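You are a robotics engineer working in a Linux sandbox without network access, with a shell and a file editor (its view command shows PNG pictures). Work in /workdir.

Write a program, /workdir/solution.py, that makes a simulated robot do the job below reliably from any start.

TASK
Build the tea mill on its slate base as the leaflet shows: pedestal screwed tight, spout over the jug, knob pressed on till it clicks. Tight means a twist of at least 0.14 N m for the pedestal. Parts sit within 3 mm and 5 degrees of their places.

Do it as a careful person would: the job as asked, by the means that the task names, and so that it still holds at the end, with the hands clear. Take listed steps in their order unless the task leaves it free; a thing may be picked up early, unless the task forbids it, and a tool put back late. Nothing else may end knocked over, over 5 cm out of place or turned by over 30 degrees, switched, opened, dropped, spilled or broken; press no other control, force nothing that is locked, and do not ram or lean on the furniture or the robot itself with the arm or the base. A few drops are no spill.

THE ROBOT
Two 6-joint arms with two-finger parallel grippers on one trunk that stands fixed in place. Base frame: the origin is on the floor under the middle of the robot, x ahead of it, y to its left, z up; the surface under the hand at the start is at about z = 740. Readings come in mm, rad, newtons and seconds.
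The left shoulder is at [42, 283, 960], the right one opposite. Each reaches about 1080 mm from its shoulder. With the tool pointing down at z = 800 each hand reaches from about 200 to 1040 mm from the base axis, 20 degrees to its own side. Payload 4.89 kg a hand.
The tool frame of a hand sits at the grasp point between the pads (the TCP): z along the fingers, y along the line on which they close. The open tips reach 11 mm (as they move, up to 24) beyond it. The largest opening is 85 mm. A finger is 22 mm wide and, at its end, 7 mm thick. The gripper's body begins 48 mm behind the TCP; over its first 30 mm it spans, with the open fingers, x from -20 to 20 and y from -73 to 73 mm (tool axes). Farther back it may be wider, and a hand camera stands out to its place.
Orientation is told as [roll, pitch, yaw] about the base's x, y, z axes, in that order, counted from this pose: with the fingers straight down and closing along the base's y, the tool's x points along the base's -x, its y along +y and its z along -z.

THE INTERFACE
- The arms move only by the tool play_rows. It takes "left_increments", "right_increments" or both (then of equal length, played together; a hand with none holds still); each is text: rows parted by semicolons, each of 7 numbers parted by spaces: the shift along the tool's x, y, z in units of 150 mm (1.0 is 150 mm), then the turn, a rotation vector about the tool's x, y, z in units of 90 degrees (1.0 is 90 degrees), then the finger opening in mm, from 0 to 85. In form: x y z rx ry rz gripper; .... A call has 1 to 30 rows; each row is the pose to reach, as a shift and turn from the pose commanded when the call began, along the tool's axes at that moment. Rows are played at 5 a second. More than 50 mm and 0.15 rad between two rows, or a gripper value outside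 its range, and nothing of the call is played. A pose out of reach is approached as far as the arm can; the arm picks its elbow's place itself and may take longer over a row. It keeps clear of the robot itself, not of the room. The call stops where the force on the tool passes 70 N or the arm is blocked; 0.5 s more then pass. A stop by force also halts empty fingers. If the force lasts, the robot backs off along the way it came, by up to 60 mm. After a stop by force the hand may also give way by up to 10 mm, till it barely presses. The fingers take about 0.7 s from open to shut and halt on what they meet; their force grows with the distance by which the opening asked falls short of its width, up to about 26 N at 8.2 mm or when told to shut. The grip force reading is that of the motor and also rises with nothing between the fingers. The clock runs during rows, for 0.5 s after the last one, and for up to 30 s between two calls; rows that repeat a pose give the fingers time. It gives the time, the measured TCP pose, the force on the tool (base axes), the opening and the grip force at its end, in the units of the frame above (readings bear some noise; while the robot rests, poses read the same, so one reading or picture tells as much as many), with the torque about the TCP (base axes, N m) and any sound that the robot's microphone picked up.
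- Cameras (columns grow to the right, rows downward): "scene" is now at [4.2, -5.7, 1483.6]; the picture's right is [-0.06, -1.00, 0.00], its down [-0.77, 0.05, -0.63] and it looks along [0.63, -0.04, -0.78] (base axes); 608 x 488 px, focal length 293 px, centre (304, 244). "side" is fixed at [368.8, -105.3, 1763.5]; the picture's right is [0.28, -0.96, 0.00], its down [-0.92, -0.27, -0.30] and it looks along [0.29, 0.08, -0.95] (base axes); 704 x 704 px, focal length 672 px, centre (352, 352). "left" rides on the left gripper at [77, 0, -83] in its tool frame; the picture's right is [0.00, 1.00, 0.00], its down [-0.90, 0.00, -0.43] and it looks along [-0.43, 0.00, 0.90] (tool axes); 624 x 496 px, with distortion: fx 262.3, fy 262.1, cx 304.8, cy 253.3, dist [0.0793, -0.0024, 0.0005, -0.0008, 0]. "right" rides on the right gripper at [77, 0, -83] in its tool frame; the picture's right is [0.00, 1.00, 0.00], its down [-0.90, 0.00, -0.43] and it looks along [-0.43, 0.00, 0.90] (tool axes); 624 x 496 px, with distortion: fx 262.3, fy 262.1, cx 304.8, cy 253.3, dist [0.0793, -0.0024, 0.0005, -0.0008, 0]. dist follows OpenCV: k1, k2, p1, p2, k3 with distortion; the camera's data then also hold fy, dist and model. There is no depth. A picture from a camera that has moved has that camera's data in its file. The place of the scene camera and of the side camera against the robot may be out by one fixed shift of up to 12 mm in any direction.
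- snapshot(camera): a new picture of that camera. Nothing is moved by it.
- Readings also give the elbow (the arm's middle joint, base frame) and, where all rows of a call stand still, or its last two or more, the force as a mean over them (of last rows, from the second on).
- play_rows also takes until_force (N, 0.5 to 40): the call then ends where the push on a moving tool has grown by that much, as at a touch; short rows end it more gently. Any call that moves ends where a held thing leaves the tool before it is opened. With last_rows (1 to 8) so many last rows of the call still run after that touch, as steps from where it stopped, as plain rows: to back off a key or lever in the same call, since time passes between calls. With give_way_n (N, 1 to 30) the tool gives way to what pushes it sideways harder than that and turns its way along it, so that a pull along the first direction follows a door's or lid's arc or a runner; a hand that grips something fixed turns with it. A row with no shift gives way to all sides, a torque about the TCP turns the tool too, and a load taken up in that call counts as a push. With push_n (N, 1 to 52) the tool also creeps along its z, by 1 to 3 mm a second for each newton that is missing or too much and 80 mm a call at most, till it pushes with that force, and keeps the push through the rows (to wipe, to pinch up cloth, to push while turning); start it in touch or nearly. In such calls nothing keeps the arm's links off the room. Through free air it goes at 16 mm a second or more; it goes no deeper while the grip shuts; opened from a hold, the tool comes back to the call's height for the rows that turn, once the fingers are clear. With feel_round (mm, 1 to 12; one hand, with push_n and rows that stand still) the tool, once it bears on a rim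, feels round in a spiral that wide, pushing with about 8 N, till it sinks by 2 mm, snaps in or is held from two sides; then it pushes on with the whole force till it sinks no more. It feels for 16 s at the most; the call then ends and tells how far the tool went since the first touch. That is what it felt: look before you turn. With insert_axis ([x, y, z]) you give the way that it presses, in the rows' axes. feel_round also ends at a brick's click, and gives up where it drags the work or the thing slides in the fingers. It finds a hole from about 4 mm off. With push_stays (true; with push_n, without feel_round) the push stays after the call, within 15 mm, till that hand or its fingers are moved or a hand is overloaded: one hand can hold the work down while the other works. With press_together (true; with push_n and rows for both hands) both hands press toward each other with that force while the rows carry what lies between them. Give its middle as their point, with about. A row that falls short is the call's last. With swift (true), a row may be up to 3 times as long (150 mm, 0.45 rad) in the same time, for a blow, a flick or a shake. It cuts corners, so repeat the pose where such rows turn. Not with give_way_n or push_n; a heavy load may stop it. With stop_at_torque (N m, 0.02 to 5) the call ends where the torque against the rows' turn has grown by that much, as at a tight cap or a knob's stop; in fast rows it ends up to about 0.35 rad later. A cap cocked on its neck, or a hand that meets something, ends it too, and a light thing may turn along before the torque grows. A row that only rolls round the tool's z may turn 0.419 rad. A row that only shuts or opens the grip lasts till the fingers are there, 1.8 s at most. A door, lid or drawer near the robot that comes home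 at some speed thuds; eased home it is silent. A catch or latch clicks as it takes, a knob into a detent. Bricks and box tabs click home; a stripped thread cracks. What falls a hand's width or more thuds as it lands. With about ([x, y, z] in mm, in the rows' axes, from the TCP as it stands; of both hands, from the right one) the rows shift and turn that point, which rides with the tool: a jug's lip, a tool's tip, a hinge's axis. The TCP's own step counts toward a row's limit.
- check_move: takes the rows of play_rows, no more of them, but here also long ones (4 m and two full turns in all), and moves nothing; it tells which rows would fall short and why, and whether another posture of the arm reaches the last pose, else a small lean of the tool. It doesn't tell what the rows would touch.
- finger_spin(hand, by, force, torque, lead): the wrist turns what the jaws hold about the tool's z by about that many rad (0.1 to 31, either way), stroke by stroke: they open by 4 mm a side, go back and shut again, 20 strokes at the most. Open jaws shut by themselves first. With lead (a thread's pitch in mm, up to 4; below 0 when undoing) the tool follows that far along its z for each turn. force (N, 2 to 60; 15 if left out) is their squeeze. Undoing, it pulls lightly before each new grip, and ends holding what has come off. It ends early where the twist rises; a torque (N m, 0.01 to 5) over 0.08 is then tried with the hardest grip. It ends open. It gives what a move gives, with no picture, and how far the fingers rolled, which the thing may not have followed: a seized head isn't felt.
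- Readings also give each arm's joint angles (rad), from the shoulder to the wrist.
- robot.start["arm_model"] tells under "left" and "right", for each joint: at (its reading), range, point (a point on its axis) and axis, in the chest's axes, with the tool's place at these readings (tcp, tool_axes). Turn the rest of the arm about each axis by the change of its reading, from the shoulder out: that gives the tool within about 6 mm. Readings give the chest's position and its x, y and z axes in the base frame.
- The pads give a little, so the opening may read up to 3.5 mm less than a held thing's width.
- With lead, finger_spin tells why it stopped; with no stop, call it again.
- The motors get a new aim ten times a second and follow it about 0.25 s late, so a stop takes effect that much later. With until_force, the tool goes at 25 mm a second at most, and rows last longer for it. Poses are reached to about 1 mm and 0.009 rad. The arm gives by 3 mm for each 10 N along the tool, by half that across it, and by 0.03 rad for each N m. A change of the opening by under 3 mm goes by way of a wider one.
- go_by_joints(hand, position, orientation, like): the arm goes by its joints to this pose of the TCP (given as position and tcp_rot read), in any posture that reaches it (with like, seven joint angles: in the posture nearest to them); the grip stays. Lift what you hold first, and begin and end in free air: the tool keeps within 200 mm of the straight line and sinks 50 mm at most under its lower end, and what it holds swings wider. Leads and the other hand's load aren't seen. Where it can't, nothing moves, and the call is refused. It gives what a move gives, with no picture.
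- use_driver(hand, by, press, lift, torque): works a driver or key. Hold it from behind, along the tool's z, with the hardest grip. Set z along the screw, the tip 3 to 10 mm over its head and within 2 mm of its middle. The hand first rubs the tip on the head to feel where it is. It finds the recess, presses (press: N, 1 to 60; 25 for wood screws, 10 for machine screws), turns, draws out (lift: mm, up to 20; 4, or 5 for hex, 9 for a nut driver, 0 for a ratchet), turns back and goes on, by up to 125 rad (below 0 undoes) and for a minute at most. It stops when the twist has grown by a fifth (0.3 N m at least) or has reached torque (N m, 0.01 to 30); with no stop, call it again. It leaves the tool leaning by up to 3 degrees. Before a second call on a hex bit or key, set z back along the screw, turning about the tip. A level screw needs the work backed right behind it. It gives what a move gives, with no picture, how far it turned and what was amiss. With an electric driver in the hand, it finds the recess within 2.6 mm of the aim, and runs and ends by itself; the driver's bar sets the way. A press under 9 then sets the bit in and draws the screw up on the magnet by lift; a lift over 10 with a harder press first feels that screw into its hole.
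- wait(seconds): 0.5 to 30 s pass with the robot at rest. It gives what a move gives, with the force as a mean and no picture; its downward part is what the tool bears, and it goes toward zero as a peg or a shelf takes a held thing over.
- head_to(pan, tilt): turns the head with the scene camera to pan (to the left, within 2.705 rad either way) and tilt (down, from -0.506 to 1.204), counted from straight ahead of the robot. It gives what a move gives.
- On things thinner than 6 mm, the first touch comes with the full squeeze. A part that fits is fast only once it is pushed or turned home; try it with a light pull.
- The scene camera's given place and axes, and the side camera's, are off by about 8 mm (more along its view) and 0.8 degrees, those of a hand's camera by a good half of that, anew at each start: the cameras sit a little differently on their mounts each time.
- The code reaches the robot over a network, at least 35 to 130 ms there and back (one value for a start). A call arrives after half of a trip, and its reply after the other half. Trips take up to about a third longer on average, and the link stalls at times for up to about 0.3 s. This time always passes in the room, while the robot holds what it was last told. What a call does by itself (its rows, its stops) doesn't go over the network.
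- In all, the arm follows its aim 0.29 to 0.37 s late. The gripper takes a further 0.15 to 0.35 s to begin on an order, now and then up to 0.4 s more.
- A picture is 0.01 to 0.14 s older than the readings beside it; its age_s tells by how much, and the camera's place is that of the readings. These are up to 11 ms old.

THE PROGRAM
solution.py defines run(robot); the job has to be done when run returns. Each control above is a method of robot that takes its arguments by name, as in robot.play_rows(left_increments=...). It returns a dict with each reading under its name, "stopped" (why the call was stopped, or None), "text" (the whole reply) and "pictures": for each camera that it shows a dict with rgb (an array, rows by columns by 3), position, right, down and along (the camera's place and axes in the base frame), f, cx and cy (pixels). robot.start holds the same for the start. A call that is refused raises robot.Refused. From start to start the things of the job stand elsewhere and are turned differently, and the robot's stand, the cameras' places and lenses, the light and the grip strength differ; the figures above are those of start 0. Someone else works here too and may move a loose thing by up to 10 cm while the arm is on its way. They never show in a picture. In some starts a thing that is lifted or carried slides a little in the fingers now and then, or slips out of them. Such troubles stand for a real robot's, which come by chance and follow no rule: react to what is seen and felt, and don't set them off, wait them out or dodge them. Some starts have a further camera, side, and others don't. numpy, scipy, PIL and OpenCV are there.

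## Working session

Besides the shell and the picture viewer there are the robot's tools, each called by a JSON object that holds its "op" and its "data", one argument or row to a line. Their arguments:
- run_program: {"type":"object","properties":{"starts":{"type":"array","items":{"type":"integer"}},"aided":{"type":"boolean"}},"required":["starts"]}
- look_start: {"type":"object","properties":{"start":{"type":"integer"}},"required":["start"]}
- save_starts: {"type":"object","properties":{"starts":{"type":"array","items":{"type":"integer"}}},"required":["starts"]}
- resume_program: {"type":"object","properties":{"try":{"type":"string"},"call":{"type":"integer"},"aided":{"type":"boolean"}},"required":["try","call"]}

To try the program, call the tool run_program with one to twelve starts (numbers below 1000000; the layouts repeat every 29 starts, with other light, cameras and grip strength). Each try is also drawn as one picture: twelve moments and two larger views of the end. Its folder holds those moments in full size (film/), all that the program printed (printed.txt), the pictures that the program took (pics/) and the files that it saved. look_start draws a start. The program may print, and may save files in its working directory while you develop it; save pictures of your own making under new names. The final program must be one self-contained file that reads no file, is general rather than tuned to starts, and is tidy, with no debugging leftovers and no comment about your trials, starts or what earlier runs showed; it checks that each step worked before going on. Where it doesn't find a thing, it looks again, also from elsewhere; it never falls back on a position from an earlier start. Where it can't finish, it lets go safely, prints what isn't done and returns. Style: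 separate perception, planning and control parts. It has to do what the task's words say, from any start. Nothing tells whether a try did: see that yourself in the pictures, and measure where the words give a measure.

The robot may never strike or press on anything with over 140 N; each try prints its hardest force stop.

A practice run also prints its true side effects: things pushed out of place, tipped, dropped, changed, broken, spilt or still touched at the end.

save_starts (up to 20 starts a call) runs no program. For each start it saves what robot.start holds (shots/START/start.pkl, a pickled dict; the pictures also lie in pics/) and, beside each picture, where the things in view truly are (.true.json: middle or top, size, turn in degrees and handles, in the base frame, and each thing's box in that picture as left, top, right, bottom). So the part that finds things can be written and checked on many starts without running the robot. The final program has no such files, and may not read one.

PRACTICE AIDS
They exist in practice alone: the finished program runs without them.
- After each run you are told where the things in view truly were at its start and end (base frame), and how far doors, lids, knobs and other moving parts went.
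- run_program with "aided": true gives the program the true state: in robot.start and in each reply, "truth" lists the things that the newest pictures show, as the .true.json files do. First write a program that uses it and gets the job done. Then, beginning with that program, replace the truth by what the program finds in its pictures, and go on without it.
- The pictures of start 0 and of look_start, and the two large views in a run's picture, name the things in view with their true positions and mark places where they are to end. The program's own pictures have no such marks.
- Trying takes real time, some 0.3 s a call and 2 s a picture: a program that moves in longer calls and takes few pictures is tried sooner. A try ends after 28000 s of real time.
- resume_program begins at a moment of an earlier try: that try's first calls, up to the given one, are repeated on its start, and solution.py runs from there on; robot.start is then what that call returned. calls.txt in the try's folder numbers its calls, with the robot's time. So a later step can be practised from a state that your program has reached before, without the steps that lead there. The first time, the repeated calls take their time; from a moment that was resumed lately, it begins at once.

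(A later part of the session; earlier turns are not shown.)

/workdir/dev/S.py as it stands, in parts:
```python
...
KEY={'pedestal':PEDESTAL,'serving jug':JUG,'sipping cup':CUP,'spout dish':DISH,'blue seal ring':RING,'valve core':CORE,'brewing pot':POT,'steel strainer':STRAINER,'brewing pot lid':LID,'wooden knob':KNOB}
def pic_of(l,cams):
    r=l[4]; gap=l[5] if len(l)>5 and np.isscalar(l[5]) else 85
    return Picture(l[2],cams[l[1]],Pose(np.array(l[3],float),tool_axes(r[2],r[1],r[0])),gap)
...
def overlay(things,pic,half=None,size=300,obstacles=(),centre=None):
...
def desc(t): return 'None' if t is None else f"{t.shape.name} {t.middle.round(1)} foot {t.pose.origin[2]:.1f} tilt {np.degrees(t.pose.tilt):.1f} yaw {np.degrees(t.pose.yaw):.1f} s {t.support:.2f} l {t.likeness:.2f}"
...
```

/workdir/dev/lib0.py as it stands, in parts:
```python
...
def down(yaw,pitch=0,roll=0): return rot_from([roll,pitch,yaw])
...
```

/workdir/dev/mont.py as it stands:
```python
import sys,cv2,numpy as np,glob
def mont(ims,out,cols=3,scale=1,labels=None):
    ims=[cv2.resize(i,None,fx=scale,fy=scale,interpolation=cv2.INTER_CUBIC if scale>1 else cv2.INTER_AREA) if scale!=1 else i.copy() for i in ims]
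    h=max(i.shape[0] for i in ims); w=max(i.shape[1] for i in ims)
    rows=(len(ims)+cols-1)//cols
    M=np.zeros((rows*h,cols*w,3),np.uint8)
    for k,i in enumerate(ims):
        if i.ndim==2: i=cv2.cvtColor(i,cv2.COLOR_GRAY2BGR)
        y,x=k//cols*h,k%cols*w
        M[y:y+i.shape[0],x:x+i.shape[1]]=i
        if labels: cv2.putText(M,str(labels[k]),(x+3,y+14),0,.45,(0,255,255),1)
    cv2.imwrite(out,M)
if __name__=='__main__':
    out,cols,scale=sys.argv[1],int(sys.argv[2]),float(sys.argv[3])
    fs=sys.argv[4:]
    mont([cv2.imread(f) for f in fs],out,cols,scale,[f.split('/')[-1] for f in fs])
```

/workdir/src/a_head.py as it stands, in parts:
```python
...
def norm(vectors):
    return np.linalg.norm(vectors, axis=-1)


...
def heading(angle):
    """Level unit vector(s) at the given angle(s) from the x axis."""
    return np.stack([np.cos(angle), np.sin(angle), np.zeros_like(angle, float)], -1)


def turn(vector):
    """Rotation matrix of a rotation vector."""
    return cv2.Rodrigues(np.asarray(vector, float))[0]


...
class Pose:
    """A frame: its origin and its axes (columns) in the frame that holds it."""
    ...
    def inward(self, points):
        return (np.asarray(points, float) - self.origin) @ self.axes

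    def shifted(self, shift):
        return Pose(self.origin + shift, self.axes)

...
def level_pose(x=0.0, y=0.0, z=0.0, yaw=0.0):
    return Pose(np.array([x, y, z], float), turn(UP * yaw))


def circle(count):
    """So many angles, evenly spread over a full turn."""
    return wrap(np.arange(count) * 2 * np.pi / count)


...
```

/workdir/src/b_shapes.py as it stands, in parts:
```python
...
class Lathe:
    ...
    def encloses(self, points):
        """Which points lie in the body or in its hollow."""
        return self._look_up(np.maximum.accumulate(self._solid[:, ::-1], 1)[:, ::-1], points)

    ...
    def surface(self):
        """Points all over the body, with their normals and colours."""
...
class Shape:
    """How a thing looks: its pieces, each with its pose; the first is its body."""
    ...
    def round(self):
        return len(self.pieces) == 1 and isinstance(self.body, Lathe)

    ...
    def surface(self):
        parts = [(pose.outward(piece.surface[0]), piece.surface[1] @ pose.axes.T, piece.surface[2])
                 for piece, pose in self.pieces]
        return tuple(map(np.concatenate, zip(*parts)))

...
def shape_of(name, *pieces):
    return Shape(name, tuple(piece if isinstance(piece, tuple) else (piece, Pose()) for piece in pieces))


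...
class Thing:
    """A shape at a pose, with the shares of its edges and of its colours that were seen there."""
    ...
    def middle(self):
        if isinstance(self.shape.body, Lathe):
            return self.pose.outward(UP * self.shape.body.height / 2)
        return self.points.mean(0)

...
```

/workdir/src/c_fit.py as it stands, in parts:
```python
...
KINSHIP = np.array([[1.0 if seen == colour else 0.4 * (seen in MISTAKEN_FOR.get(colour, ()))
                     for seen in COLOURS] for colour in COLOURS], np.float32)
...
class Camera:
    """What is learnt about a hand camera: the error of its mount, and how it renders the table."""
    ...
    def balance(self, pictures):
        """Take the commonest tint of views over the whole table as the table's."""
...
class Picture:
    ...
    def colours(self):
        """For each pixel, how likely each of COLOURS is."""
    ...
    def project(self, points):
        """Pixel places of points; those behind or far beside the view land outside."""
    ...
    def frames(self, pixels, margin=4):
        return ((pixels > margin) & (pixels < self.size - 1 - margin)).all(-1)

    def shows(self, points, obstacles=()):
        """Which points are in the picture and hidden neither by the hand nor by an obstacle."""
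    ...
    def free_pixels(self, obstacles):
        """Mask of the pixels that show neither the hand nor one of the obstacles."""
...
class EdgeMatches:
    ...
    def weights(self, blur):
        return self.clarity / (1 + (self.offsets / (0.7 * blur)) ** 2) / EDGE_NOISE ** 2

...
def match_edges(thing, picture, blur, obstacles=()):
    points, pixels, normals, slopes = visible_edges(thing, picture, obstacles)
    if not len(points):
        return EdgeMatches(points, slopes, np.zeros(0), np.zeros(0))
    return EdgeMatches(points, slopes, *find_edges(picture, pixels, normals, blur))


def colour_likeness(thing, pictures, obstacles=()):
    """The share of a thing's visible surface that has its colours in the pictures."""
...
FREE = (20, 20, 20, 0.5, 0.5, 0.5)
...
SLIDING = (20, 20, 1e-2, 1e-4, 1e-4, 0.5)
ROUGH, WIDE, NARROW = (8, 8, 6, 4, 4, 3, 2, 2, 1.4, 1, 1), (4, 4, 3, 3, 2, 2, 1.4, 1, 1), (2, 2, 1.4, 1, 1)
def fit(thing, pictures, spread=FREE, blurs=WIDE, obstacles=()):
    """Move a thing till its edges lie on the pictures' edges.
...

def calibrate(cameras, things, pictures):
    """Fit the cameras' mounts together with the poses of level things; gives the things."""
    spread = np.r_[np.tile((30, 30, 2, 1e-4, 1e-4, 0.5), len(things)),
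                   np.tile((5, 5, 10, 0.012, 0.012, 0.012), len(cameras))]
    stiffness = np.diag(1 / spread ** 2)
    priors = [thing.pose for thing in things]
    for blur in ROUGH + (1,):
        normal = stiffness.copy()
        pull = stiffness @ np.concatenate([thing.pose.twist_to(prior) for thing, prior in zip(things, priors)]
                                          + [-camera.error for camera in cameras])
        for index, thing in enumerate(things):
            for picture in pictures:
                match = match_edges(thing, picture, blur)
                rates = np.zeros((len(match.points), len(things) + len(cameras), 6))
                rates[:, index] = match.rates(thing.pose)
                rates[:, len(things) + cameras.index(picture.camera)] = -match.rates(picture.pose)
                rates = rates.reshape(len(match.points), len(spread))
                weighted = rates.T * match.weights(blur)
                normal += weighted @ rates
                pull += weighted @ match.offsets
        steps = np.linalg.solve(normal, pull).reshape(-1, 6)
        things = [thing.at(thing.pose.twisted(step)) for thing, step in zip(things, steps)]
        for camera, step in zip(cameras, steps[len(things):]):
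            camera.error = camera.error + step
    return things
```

View /workdir/tmp/s52.png

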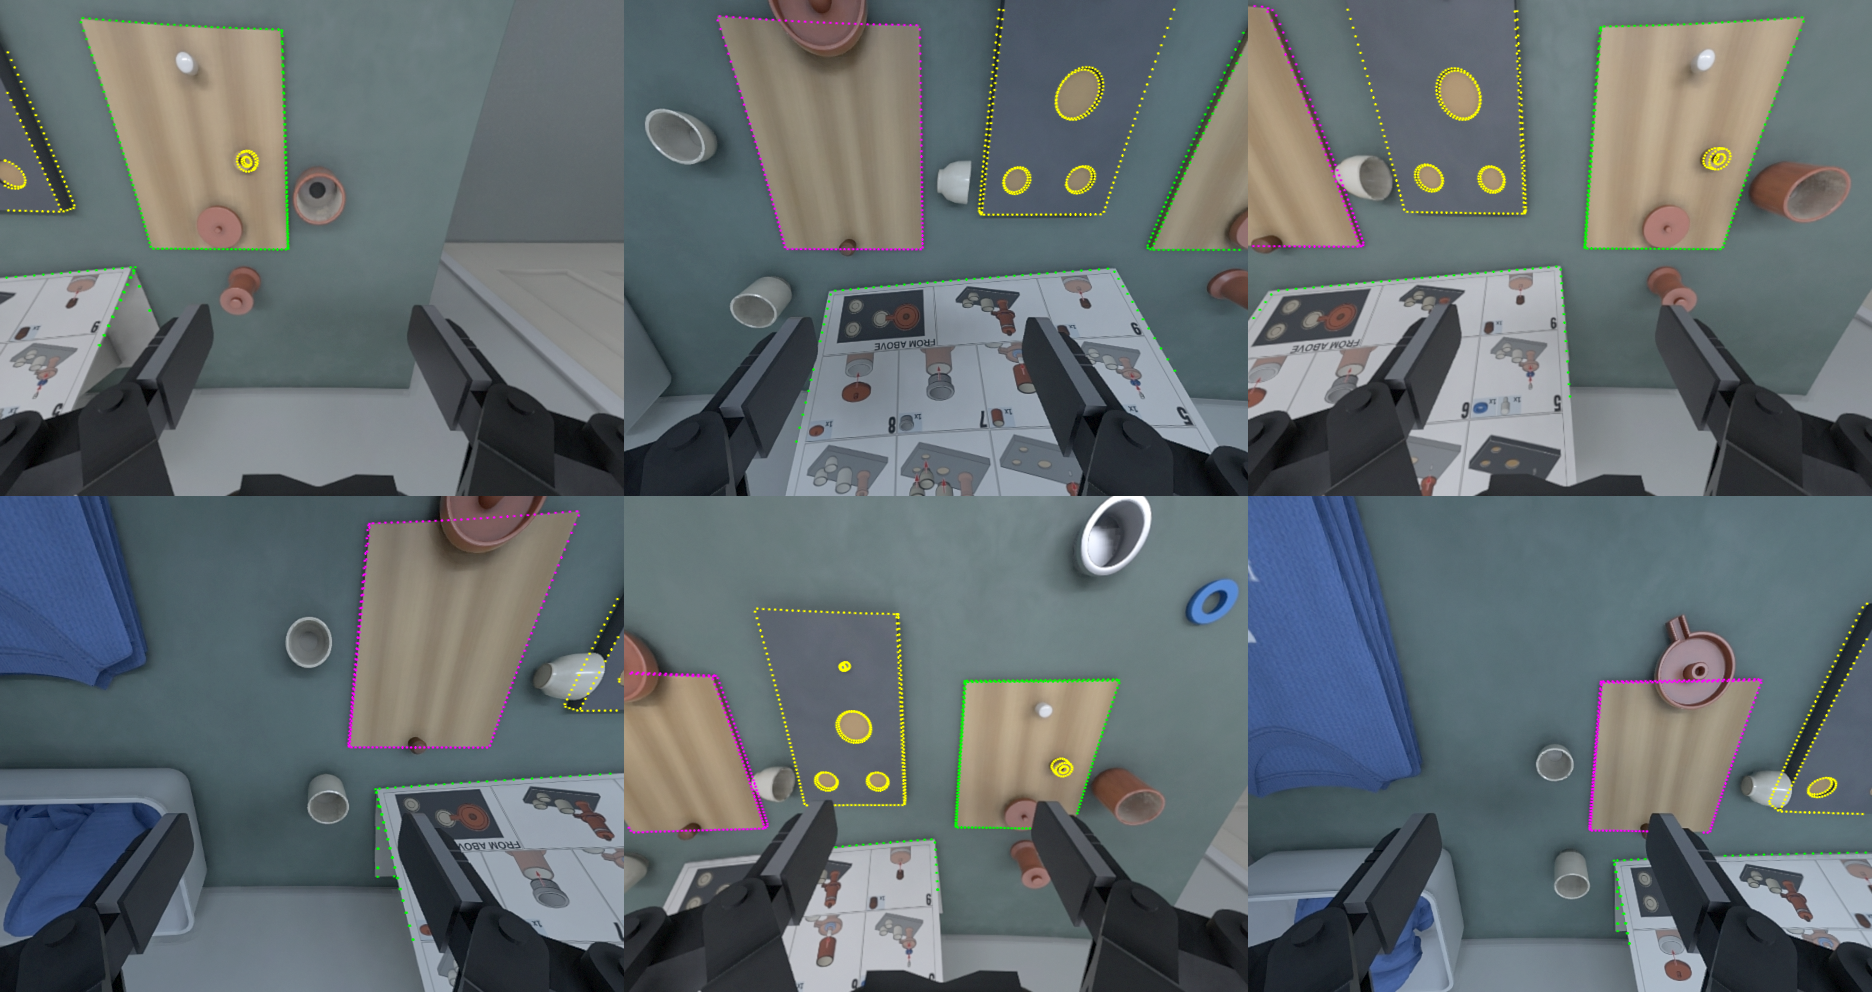

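```bash
cd /workdir; python3 - <<'E'
s=open('src/c_fit.py').read()
a=s.index('def calibrate(')
s=s[:a]+'''def calibrate(cameras, sightings, table):
    """Fit the cameras' mounts, the table's height and things that lie flat on it, all together.

    Each sighting is a thing and the pictures that show it. Gives the height and the things.
    """
    things, start = [thing for thing, _ in sightings], table
    first_camera = 1 + 3 * len(things)
    spread = np.r_[3, np.tile((30, 30, 0.5), len(things)), np.tile((5, 5, 10, 0.012, 0.012, 0.012), len(cameras))]
    stiffness = np.diag(1 / spread ** 2)
    for blur in ROUGH + (1,):
        normal = stiffness.copy()
        pull = -stiffness @ np.concatenate([[table - start], np.zeros(3 * len(things)), *(c.error for c in cameras)])
        for index, (thing, (_, pictures)) in enumerate(zip(things, sightings)):
            for picture in pictures:
                match = match_edges(thing, picture, blur)
                rates = np.c_[match.rates(thing.pose)[:, [2, 0, 1, 5]], -match.rates(picture.pose)]
                columns = np.r_[0, 1 + 3 * index + np.arange(3),
                                first_camera + 6 * cameras.index(picture.camera) + np.arange(6)]
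                weighted = rates.T * match.weights(blur)
                normal[np.ix_(columns, columns)] += weighted @ rates
                pull[columns] += weighted @ match.offsets
        steps = np.linalg.solve(normal, pull)
        table += steps[0]
        things = [thing.at(thing.pose @ level_pose(x, y, steps[0], yaw))
                  for thing, (x, y, yaw) in zip(things, steps[1:first_camera].reshape(-1, 3))]
        for camera, step in zip(cameras, steps[first_camera:].reshape(-1, 6)):
            camera.error = camera.error + step
    return table, things


'''
open('src/c_fit.py','w').write(s)
E
cat > src/d_search.py <<'E'
# =============================================================================
# Perception: searching the table for things
# =============================================================================

CELL = 4.0
LEVELS = np.arange(3.0, 62.0, 6.0)
LIKELY, SURE = 0.45, 0.62          # qualities at which a part counts as found, and as found beyond doubt


def square(centre, reach):
    """The area within this reach of a point."""
    return centre[:2] - reach, centre[:2] + reach


class ColourMap:
    """The colours that the pictures show, on average, at the cells of a grid over the table.

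    `area` is (low corner, high corner); `floor` gives the height at points (x, y),
    and the grid has a layer at each of `levels` above it.
    """

    def __init__(self, pictures, area, floor, levels=(0.0,), obstacles=()):
        ticks = [np.arange(low, high, CELL) for low, high in zip(*area)]
        self.cells = np.stack(np.meshgrid(*ticks, indexing="ij"), -1)
        self.floor = ndimage.uniform_filter(floor(self.cells) + np.zeros(self.cells.shape[:2]), 5)
        points = np.empty((len(levels), *self.floor.shape, 3), np.float32)
        points[..., :2], points[..., 2] = self.cells, self.floor + np.reshape(levels, (-1, 1, 1))
        sums = np.zeros((*points.shape[:3], len(COLOURS)), np.float32)
        for picture in pictures:
            pixels = picture.project(points)
            inside = picture.frames(pixels, 1)
            column, row = np.round(pixels[inside]).astype(int).T
            sums[inside] += picture.colours[row, column] * picture.free_pixels(obstacles)[row, column, None]
        self._shares = sums / np.maximum(sums.sum(-1, keepdims=True), 1)

    def share(self, *colours):
        """How much of these colours, or of those taken for them, each cell shows."""
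        return self._shares @ KINSHIP[[COLOURS.index(colour) for colour in colours]].max(0)

    def blank(self, cells):
        self._shares[:, cells] = 0


def stencil_grid(reach):
    ticks = np.arange(-np.ceil(reach / CELL) - 3, np.ceil(reach / CELL) + 4) * CELL
    return np.stack(np.meshgrid(ticks, ticks, [0.0], indexing="ij"), -1)[:, :, 0]


def stencil(inside):
    """Weights that reward a colour within a body (layers of cells) and punish it round about."""
    footprint = inside.any(0)
    around = ndimage.binary_dilation(footprint, iterations=3) & ~ndimage.binary_dilation(footprint)
    around = around & inside.any((1, 2))[:, None, None]
    return (inside / inside.sum() - around / around.sum()).astype(np.float32)


def correlate(share, weights):
    return sum(cv2.filter2D(layer, -1, kernel, borderType=cv2.BORDER_CONSTANT)
               for layer, kernel in zip(share, weights) if kernel.any())


def peaks(scores, count, apart):
    """The best places in a stack of score maps; for each, (map, row, column) from the best map down."""
    scores = np.array(scores)
    best, reach = scores.max(0), int(apart / CELL)
    for _ in range(count):
        row, column = np.unravel_index(best.argmax(), best.shape)
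        if best[row, column] < 0.1:
            return
        low = max(row - reach, 0), max(column - reach, 0)
        window = np.s_[low[0]:row + reach + 1, low[1]:column + reach + 1]
        near = scores[(..., *window)]
        yield [(index, *np.add(low, np.unravel_index(near[index].argmax(), near[index].shape)))
               for index in np.argsort(-near.max((1, 2)))]
        best[window] = 0


def find_rectangles(seen, colour, size, count):
    """Poses of the likeliest rectangles of this colour in a flat colour map, best first."""
    grid, yaws = stencil_grid(norm(size) / 2), np.linspace(-np.pi / 2, np.pi / 2, 60, endpoint=False)
    share = seen.share(colour)
    scores = [correlate(share, stencil((np.abs(grid @ turn(UP * yaw))[None, ..., :2] < np.divide(size, 2)).all(-1)))
              for yaw in yaws]
    return [level_pose(*seen.cells[row, column], seen.floor[row, column], yaws[index])
            for (index, row, column), *_ in peaks(scores, count, 80)]


def best_of(things):
    return max(things, key=lambda thing: thing.quality, default=None)


def showing(thing, pictures, count=4):
    """The nearest of the pictures that have a thing's middle in view."""
    pictures = [picture for picture in pictures if picture.shows(thing.middle[None])[0]]
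    return sorted(pictures, key=lambda picture: norm(picture.pose.origin - thing.middle))[:count]


def find_slate(shape, pictures, area, table):
    """The slate (whose shape may take in what stands on it), or None."""
    seen = ColourMap(pictures, area, lambda cells: table + SLATE_TOP)
    slate = best_of(fit(Thing(shape, top @ level_pose(z=-SLATE_TOP, yaw=yaw)), pictures, SLIDING, ROUGH)
                    for top in find_rectangles(seen, "slate", 2 * SLATE.body.high[:2], 2) for yaw in (0, np.pi))
    return slate if slate and slate.likeness > 0.5 else None


def find_boards(pictures, area, table):
    """The boards that parts lie on."""
    seen = ColourMap(pictures, area, lambda cells: table + BOARD_TOP)
    boards = [fit(Thing(BOARD, top @ level_pose(z=-BOARD_TOP)), pictures, SLIDING)
              for top in find_rectangles(seen, "wood", 2 * BOARD.body.high[:2], 2)]
    return [board for board in boards if board.likeness > 0.45]


def find_boss(boards, pictures, obstacles):
    """The wooden boss that stands on one of the boards, or None."""
    return best_of(fit(Thing(BOSS, board.pose @ level_pose(offset, 0, BOARD_TOP)), pictures,
                       (1, 1, 1e-2, 1e-4, 1e-4, 1), NARROW, obstacles)
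                   for board in boards for offset in (BOSS_OFFSET, -BOSS_OFFSET))


def table_cells(seen):
    """The cells of a flat colour map that lie within the table's outline."""
    bare = ndimage.binary_opening(seen.share("table")[0] > 0.7, iterations=4)
    cells = np.zeros(bare.shape, np.uint8)
    if bare.any():
        cv2.fillConvexPoly(cells, cv2.convexHull(np.argwhere(bare)[:, ::-1].astype(np.int32)), 1)
    return cells > 0


def find_leaflet(pictures, area, table):
    """The leaflet, by the white hem on which it stands, or None."""
    seen = ColourMap(pictures, area, lambda cells: table)
    seen.blank(~ndimage.binary_erosion(table_cells(seen), iterations=5))
    leaflet = best_of(fit(Thing(LEAFLET, hem @ level_pose(x=-12)), pictures, SLIDING, ROUGH)
                      for hem in find_rectangles(seen, "grey", (24, 420), 3))
    return leaflet if leaflet and leaflet.quality > 0.3 else None


@lru_cache(maxsize=None)
def attitudes(shape):
    """The ways in which a part may rest: (tilt, pose over a spot on the floor, stencil)."""
    body = shape.body
    grid = stencil_grid(np.hypot(body.radius, body.height / 2)) + UP * LEVELS[:, None, None, None]
    rests = []
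    for tilt, count in ((0.0, 1), (0.26, 8), (1.5, 16), (2.88, 6), (np.pi, 1)):
        for way in circle(count):
            axes = turn(heading(way) * tilt)
            lowest = (body.surface[0] @ axes[2]).min() + (BOARD_TOP / 2 if 0 < tilt < 1 else 0)
            pose = Pose(-axes[:, 2] * [1, 1, 0] * body.height / 2 - UP * lowest, axes)
            rests.append((tilt, pose, stencil(body.encloses(pose.inward(grid)))))
    return rests


def overlap(thing, other):
    """Whether two parts would be inside each other."""
    return isinstance(other.shape.body, Lathe) and any(
        outer.shape.body.encloses(outer.pose.inward(inner.points)).mean() > 0.12
        for inner, outer in ((thing, other), (other, thing)))


def shaken(thing, pictures, obstacles=()):
    """A fitted part, fitted again from poses round about for as long as that fits better."""
    height = UP * thing.shape.body.height / 2
    nudges = [Pose(shift * 3.0) for shift in (*heading(circle(4)), UP, -UP)]
    nudges += [Pose(height, turn(axis * 0.18)) @ Pose(-height) for axis in heading(circle(4))]
    while thing.support < 0.75:
        better = best_of(fit(thing.at(thing.pose @ nudge), pictures, FREE, (3,) + NARROW, obstacles)
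                         for nudge in nudges)
        if better.quality < thing.quality + 0.02:
            break
        thing = better
    return thing


def with_spout(dish, pictures, obstacles=()):
    """The dish, turned about its axis to where the pictures show its spout."""
    spout, bowl = Shape("spout", DISH.pieces[1:]), Thing(shape_of("bowl", DISH.body), dish.pose)
    poses = [dish.pose @ level_pose(yaw=yaw) for yaw in circle(60)]
    likeness = [colour_likeness(Thing(spout, pose), pictures, (bowl, *obstacles)) for pose in poses]
    best = ndimage.uniform_filter1d(likeness, 3, mode="wrap").argmax()
    return fit(Thing(DISH, poses[best]), pictures, FREE, (3,) + NARROW, obstacles)


def fit_at_peak(shape, place, seen, pictures, obstacles):
    """The best fit of a part at one place of a colour map, over the ways it may rest; or None."""
    body, rests = Shape(shape.name, shape.pieces[:1]), attitudes(shape)
    tilts = [rests[index][0] for index, _, _ in place]
    fits = []
    for rank, (index, row, column) in enumerate(place):
        if tilts[:rank].count(tilts[rank]) < (3 if 0 < tilts[rank] < 2 else 1):
            guess = Thing(body, rests[index][1].shifted(np.r_[seen.cells[row, column], seen.floor[row, column]]))
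            views = showing(guess, pictures)
            if views:
                fits.append(fit(guess, views, (10, 10, 10, 0.3, 0.3, 0.3), (6,) + WIDE, obstacles))
    thing = best_of(fits)
    views = showing(thing, pictures) if thing else []
    if not views or thing.quality < 0.3:
        return None
    thing = shaken(thing, views, obstacles)
    return with_spout(thing, views, obstacles) if shape is DISH else replace(thing, shape=shape)


def find_part(shape, seen, pictures, others):
    """A part of this shape in a colour map that is none of the other things, or None."""
    share = seen.share(*{COLOURS[index] for index in shape.surface[2]})
    for other in others:
        if isinstance(other.shape.body, Lathe) and other.shape is not BOSS:
            share[:, norm(seen.cells - other.middle[:2]) < other.shape.body.radius] = 0
    found = []
    for place in peaks([correlate(share, weights) for _, _, weights in attitudes(shape)], 5, shape.body.radius):
        thing = fit_at_peak(shape, place, seen, pictures, others)
        if thing and thing.quality > LIKELY and not any(overlap(thing, other) for other in others):
            found.append(thing)
            if thing.quality > SURE:
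                break
    return best_of(found)


E
cat > dev/t5.py <<'E'
from S import *
AREA=((200,-720),(1100,680))
def floor_of(table,slabs):
    def floor(xy):
        h=np.full(np.shape(xy)[:-1],table,float); P=np.concatenate([xy,h[...,None]],-1)
        for t in slabs:
            b=t.shape.body
            if isinstance(b,Block): h=np.where((np.abs(t.pose.inward(P)[...,:2])<b.high[:2]).all(-1),table+b.high[2],h)
        return h
    return floor
for s in map(int,sys.argv[1:]):
    log,T,am=pickle.load(open(f'/workdir/runs/010_start{s}/log.pkl','rb'))
    m={'left':Camera(),'right':Camera()}
    pics=[pic_of(l,m) for l in log]; sv=pics[:12]
    t0=time.time()
    for c in m.values(): c.balance([p for p in sv if p.camera is c])
    slate=find_slate(SLATE,sv,AREA,740.)
    boards=find_boards(sv,AREA,740.)
    near=[find_slate(SLATE,P,square(slate.middle,260),740.) for P in (pics[12:16],pics[16:])]
    table,th=calibrate(list(m.values()),[(slate,sv),(near[0],pics[12:16]),(near[1],pics[16:])]+[(b,sv) for b in boards],740.)
    slate=th[0]; boards=th[3:]
    print('==',s,round(table,2),[(t.pose.origin[:2].round(1),round(np.degrees(t.pose.yaw),1)) for t in th[:3]],len(boards),m['left'].error,m['right'].error,round(time.time()-t0,1))
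    leaf=find_leaflet(sv,AREA,table)
    print(desc(leaf),[(t['centre'],t['yaw']) for t in T if 'leaf' in t['name']],round(time.time()-t0,1))
    floor=floor_of(table,[slate]+boards)
    flat=ColourMap(sv,AREA,floor,obstacles=[leaf])
    clutter=ndimage.binary_opening((flat.share('table','wood')[0]<.5)&(flat.floor<table+4),np.ones((27,27)))
    seen=ColourMap(sv,AREA,floor,LEVELS,[leaf]); seen.blank(clutter|~table_cells(flat))
    known=[leaf]; line=''
    for shape in (DISH,POT,JUG,PEDESTAL,STRAINER,LID,CUP,CUP,RING,KNOB,CORE):
        x=find_part(shape,seen,sv,known)
        tt=[t for t in T if KEY.get(t['name']) is shape]
        line+=' '+shape.name[-4:]
        if x:
            known.append(x)
            cen=x.middle+(11*x.pose.axes[:,0] if shape is DISH else 0)
            t=min(tt,key=lambda t:norm(cen-t['centre'])) if tt else dict(centre=cen,tilt=-1,yaw=0)
            line+=f" [{norm(cen-t['centre']):.1f} t{np.degrees(x.pose.tilt):.0f}/{t['tilt']} "+(f"y{np.degrees(x.pose.yaw):.0f}/{t['yaw']:.0f} " if shape is DISH else '')+f"{x.support:.2f} {x.likeness:.2f}]"
        else: line+=' NONE'
    print(line); print(desc(find_boss(boards,sv,known)),round(time.time()-t0,1))
    cv2.imwrite(f'tmp/c{s}.png',(np.dstack([clutter,flat.share('table')[0],~table_cells(flat)])*255).astype(np.uint8)[::-1,::-1])
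E
export OMP_NUM_THREADS=1; python3 dev/t5.py 31 36 40 42 43 & python3 dev/t5.py 47 50 51 52 53 > tmp/o2; wait; cat tmp/o2; python3 dev/mont.py tmp/a.png 5 1 tmp/c[345]?.png
```

```text
== 31 739.84 [(array([597.7,  91.5]), np.float64(-178.6)), (array([597.9,  91.7]), np.float64(-178.6)), (array([597.9,  91.8]), np.float64(-178.6))] 2 [-0.76  -5.68   1.466  0.004 -0.003 -0.001] [-1.905 -0.775 19.991  0.003  0.002  0.01 ] 16.7
leaflet [868.2  75.8 866.6] foot 739.8 tilt 0.0 yaw 6.7 s 0.61 l 0.85 [([892.0, 79.0, 873.0], -83.0)] 18.0
 dish [1.6 t159/20 y-75/-78 0.68 0.93] pot [0.6 t0/0 0.87 0.85] jug [1.2 t0/0 0.90 0.95] stal [0.8 t13/13 0.83 0.91] iner [314.7 t139/0 0.72 0.92] lid [0.7 t14/14 0.87 0.98] cup [0.6 t1/0 0.89 0.95] cup [0.9 t2/0 0.88 0.91] ring [0.4 t1/0 0.94 0.99] knob [1.3 t0/0 0.90 0.75] core [0.5 t1/0 0.88 0.91]
boss [630.3 369.  754.3] foot 747.8 tilt 0.0 yaw -90.0 s 0.42 l 0.69 63.7
== 36 739.82 [(array([505.7,  96. ]), np.float64(-168.4)), (array([505.8,  96. ]), np.float64(-168.4)), (array([505.8,  96.2]), np.float64(-168.3))] 2 [ 2.067 -0.812  7.978 -0.004  0.001  0.004] [-1.124 -2.46   0.522 -0.001 -0.005  0.007] 16.1
leaflet [835.2  15.6 866.6] foot 739.8 tilt 0.0 yaw 4.4 s 0.54 l 0.87 [([860.0, 17.0, 873.0], -86.0)] 17.5
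 dish [0.8 t0/0 y168/168 0.74 0.98] pot [0.6 t0/0 0.83 0.84] jug [0.6 t89/89 0.71 0.79] stal [1.0 t0/0 0.84 0.91] iner [0.6 t1/0 0.81 0.81] lid [0.8 t1/0 0.83 0.98] cup [0.4 t0/0 0.89 0.91] cup [0.4 t1/0 0.85 0.91] ring [0.9 t1/0 0.93 0.99] knob [0.9 t1/0 0.90 0.66] core [0.9 t5/0 0.77 0.96]
boss [579.2 370.1 754.3] foot 747.8 tilt 0.0 yaw -89.9 s 0.36 l 0.82 76.4
== 40 740.34 [(array([405.8,  -1.1]), np.float64(9.6)), (array([406. ,  -1.2]), np.float64(9.7)), (array([406.1,  -1. ]), np.float64(9.6))] 2 [4.473 0.491 0.567 0.001 0.006 0.002] [-0.961  1.015  2.837 -0.001  0.003 -0.004] 14.8
leaflet [843.8 -13.4 867.1] foot 740.3 tilt 0.0 yaw 1.1 s 0.61 l 0.86 [([868.0, -13.0, 873.0], -89.0)] 16.1
 dish [1.0 t1/0 y-90/-91 0.68 0.97] pot [0.4 t0/0 0.90 0.81] jug [1.2 t88/89 0.67 0.86] stal [0.8 t0/0 0.86 0.93] iner [855.6 t135/0 0.68 0.96] lid [0.4 t1/0 0.85 0.97] cup [0.5 t0/0 0.84 0.92] cup [1.0 t2/0 0.82 0.93] ring [0.1 t1/0 0.80 0.97] knob [1.0 t0/0 0.86 0.73] core [0.4 t3/0 0.83 0.96]
boss [579.7 320.1 754.8] foot 748.3 tilt 0.0 yaw -89.9 s 0.34 l 0.72 62.5
== 42 739.87 [(array([509.3, -12.2]), np.float64(-167.3)), (array([509.4, -12. ]), np.float64(-167.3)), (array([509.4, -11.9]), np.float64(-167.3))] 2 [-1.338  0.142 -7.675  0.001 -0.003  0.002] [-0.474  2.478  0.278 -0.01  -0.003  0.003] 16.6
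leaflet [863.1 -93.4 866.7] foot 739.9 tilt 0.0 yaw 1.3 s 0.68 l 0.85 [([888.0, -93.0, 873.0], -89.0)] 17.8
 dish [0.9 t14/14 y-76/-80 0.71 0.92] pot [0.5 t0/0 0.88 0.89] jug [0.4 t0/0 0.95 0.93] stal [0.5 t0/0 0.84 0.94] iner [0.4 t1/0 0.83 0.78] lid [1.1 t22/23 0.87 0.95] cup [1.0 t1/0 0.92 0.94] cup [1.3 t81/81 0.92 0.83] ring [0.5 t1/0 0.92 1.00] knob [1.4 t1/0 0.90 0.80] core [0.8 t1/0 0.88 0.97]
boss [634.4 286.8 754.4] foot 747.9 tilt 0.0 yaw 86.9 s 0.44 l 0.76 62.8
== 43 739.76 [(array([512.1,  61.3]), np.float64(-1.9)), (array([512.3,  61.4]), np.float64(-1.9)), (array([512.3,  61.2]), np.float64(-1.9))] 2 [-0.132 -2.404  3.283  0.003 -0.006 -0.004] [-1.104 -5.088  1.441 -0.009  0.005  0.   ] 13.9
leaflet [864.1  40.6 866.6] foot 739.8 tilt 0.0 yaw -4.8 s 0.63 l 0.86 [([888.0, 39.0, 873.0], -95.0)] 15.2
 dish [0.7 t17/18 y-19/-20 0.77 0.95] pot [0.5 t0/0 0.88 0.84] jug [0.8 t0/0 0.96 0.92] stal [0.7 t0/0 0.84 0.94] iner [705.3 t139/0 0.72 0.97] lid [0.5 t1/0 0.84 0.98] cup [0.8 t81/81 0.85 0.90] cup [0.6 t82/81 0.73 0.90] ring [865.0 t70/0 0.87 0.97] knob [0.5 t1/0 0.92 0.77] core [717.8 t133/0 0.47 0.97]
boss [629.4 369.  754.3] foot 747.8 tilt 0.0 yaw -89.9 s 0.40 l 0.73 72.6
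== 47 739.71 [(array([534.8,  69.8]), np.float64(-90.1)), (array([534.9,  70. ]), np.float64(-90.1)), (array([534.9,  70. ]), np.float64(-90.0))] 2 [ 0.128 -1.379  4.323 -0.002  0.006 -0.002] [ 3.99   2.099  7.916 -0.003 -0.004 -0.005] 16.1
leaflet [820.7  77.3 866.5] foot 739.7 tilt 0.0 yaw 3.2 s 0.57 l 0.85 [([845.0, 79.0, 873.0], -87.0)] 17.4
 dish [8.0 t8/17 y-31/-35 0.55 0.85] pot [0.6 t0/0 0.88 0.86] jug [1.2 t89/89 0.76 0.78] stal [0.7 t15/15 0.84 0.96] iner [0.7 t1/0 0.84 0.80] lid [1.0 t17/17 0.89 0.98] cup [1.2 t1/0 0.90 0.92] cup [1.3 t2/0 0.84 0.91] ring [0.1 t1/0 0.92 1.00] knob [1.2 t1/0 0.91 0.75] core [0.4 t1/0 0.86 0.96]
boss [579.8 369.6 754.2] foot 747.7 tilt 0.0 yaw -90.0 s 0.38 l 0.74 69.1
== 50 740.03 [(array([529.6, -31.9]), np.float64(-90.7)), (array([529.7, -31.8]), np.float64(-90.7)), (array([529.5, -31.7]), np.float64(-90.6))] 2 [ 0.402  0.904  2.374  0.005 -0.003 -0.004] [-1.714 -0.691 -3.851 -0.001 -0.001 -0.   ] 16.8
leaflet [827.7 -86.1 866.8] foot 740.0 tilt 0.0 yaw -5.4 s 0.60 l 0.86 [([852.0, -89.0, 873.0], -95.0)] 18.3
 dish [1.1 t1/0 y180/179 0.76 0.97] pot [0.6 t0/0 0.87 0.81] jug [0.2 t0/0 0.94 0.91] stal [1.3 t0/0 0.83 0.91] iner [823.7 t134/0 0.72 0.93] lid [0.9 t1/0 0.87 0.98] cup [0.7 t1/0 0.88 0.94] cup [1.2 t1/0 0.91 0.92] ring [0.7 t21/22 0.83 0.99] knob [1.8 t1/0 0.90 0.69] core [0.4 t1/0 0.87 0.79]
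boss [580.3 269.6 754.5] foot 748.0 tilt 0.0 yaw -89.9 s 0.36 l 0.74 78.1
== 51 739.66 [(array([495.1,  16.4]), np.float64(-1.8)), (array([494.9,  16.4]), np.float64(-1.9)), (array([495.1,  16.4]), np.float64(-1.8))] 2 [-0.112 -4.297 -1.533  0.007 -0.     0.   ] [ 0.674 -4.775 -7.044  0.002  0.     0.005] 15.4
leaflet [812.   72.2 866.4] foot 739.7 tilt 0.0 yaw 1.4 s 0.54 l 0.86 [([836.0, 74.0, 873.0], -89.0)] 16.9
 dish [0.7 t1/0 y-138/-140 0.75 0.96] pot [1.1 t0/0 0.89 0.88] jug [0.6 t15/15 0.84 0.93] stal [1.4 t14/14 0.87 0.93] iner [488.1 t135/18 0.69 0.95] lid [0.2 t0/0 0.78 0.96] cup [0.6 t2/0 0.80 0.91] cup [0.7 t1/0 0.77 0.93] ring [0.5 t0/0 0.93 0.99] knob [0.8 t1/0 0.87 0.71] core [1.1 t4/0 0.84 0.96]
boss [580.  369.1 754.2] foot 747.7 tilt 0.0 yaw -89.9 s 0.38 l 0.77 62.0
== 52 739.93 [(array([615.5,  16.8]), np.float64(-0.1)), (array([615.5,  16.9]), np.float64(-0.2)), (array([615.6,  16.9]), np.float64(-0.1))] 2 [-3.105 -0.432  2.947 -0.003  0.005 -0.004] [ 3.861 -4.272  8.429 -0.003 -0.001 -0.   ] 16.0
leaflet [923.3 -61.7 866.7] foot 739.9 tilt 0.0 yaw 5.7 s 0.66 l 0.84 [] 17.4
 dish [1.4 t14/14 y-155/-153 0.75 0.93] pot [1.0 t0/0 0.88 0.82] jug [0.9 t0/0 0.90 0.95] stal [1.2 t0/0 0.82 0.90] iner [1067.6 t142/0 0.72 0.96] lid [1.0 t1/0 0.81 0.97] cup [0.9 t1/0 0.92 0.96] cup [0.9 t82/81 0.78 0.92] ring [1.2 t1/0 0.91 1.00] knob [1.4 t1/0 0.89 0.77] core [0.4 t1/0 0.84 0.81]
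boss [680.3 320.1 754.4] foot 747.9 tilt 0.0 yaw -89.9 s 0.41 l 0.75 74.0
== 53 739.96 [(array([535.2,  20. ]), np.float64(-90.1)), (array([535.1,  19.9]), np.float64(-90.1)), (array([535.2,  20. ]), np.float64(-90.0))] 2 [-1.499  1.895 -4.826  0.002 -0.004 -0.008] [-1.898  1.543  1.773  0.     0.001  0.003] 15.5
leaflet [839.6  95.8 866.7] foot 740.0 tilt 0.0 yaw 2.4 s 0.64 l 0.84 [] 16.9
 dish [0.4 t1/0 y102/102 0.72 0.97] pot [0.5 t9/9 0.84 0.85] jug [1.0 t0/0 0.92 0.92] stal [0.5 t13/13 0.87 0.96] iner [0.9 t2/0 0.80 0.77] lid [0.3 t0/0 0.80 0.97] cup [0.3 t1/0 0.88 0.93] cup [0.5 t1/0 0.89 0.92] ring [0.5 t2/0 0.78 0.95] knob [1.1 t0/0 0.91 0.75] core [0.3 t0/0 0.87 0.88]
boss [580.3 320.1 754.5] foot 748.0 tilt 0.0 yaw -90.0 s 0.38 l 0.76 61.8
```

View /workdir/tmp/a.png

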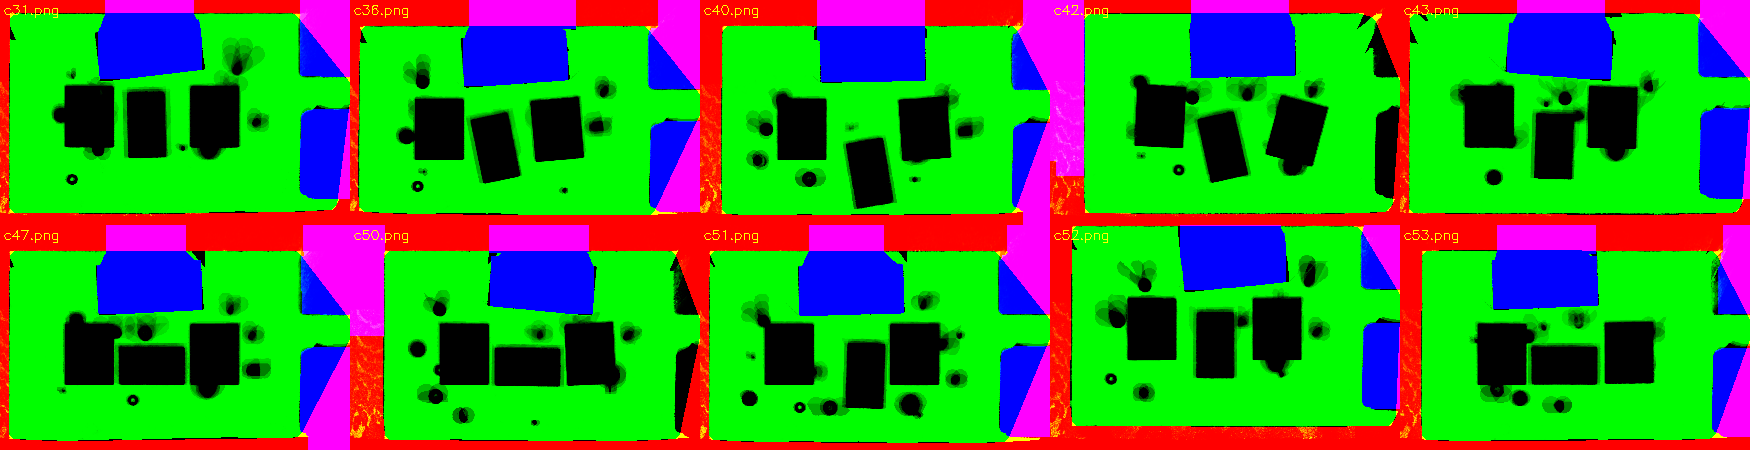

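```bash
cd /workdir; python3 - <<'E'
s=open('dev/t5.py').read()
s=s.replace("            known.append(x)\n","            known.append(x)\n            if shape is STRAINER: print(desc(x)); mont([overlay([x],p,half=60,size=400) for p in showing(x,sv)],'tmp/a.png',4); sys.exit()\n")
open('dev/t6.py','w').write(s)
E
python3 dev/t6.py 43
```

```text
== 43 739.76 [(array([512.1,  61.3]), np.float64(-1.9)), (array([512.3,  61.4]), np.float64(-1.9)), (array([512.3,  61.2]), np.float64(-1.9))] 2 [-0.132 -2.404  3.283  0.003 -0.006 -0.004] [-1.104 -5.088  1.441 -0.009  0.005  0.   ] 16.2
leaflet [864.1  40.6 866.6] foot 739.8 tilt 0.0 yaw -4.8 s 0.63 l 0.86 [([888.0, 39.0, 873.0], -95.0)] 17.6
strainer [1017.7 -220.4  783.1] foot 794.7 tilt 138.8 yaw 175.2 s 0.72 l 0.97
```

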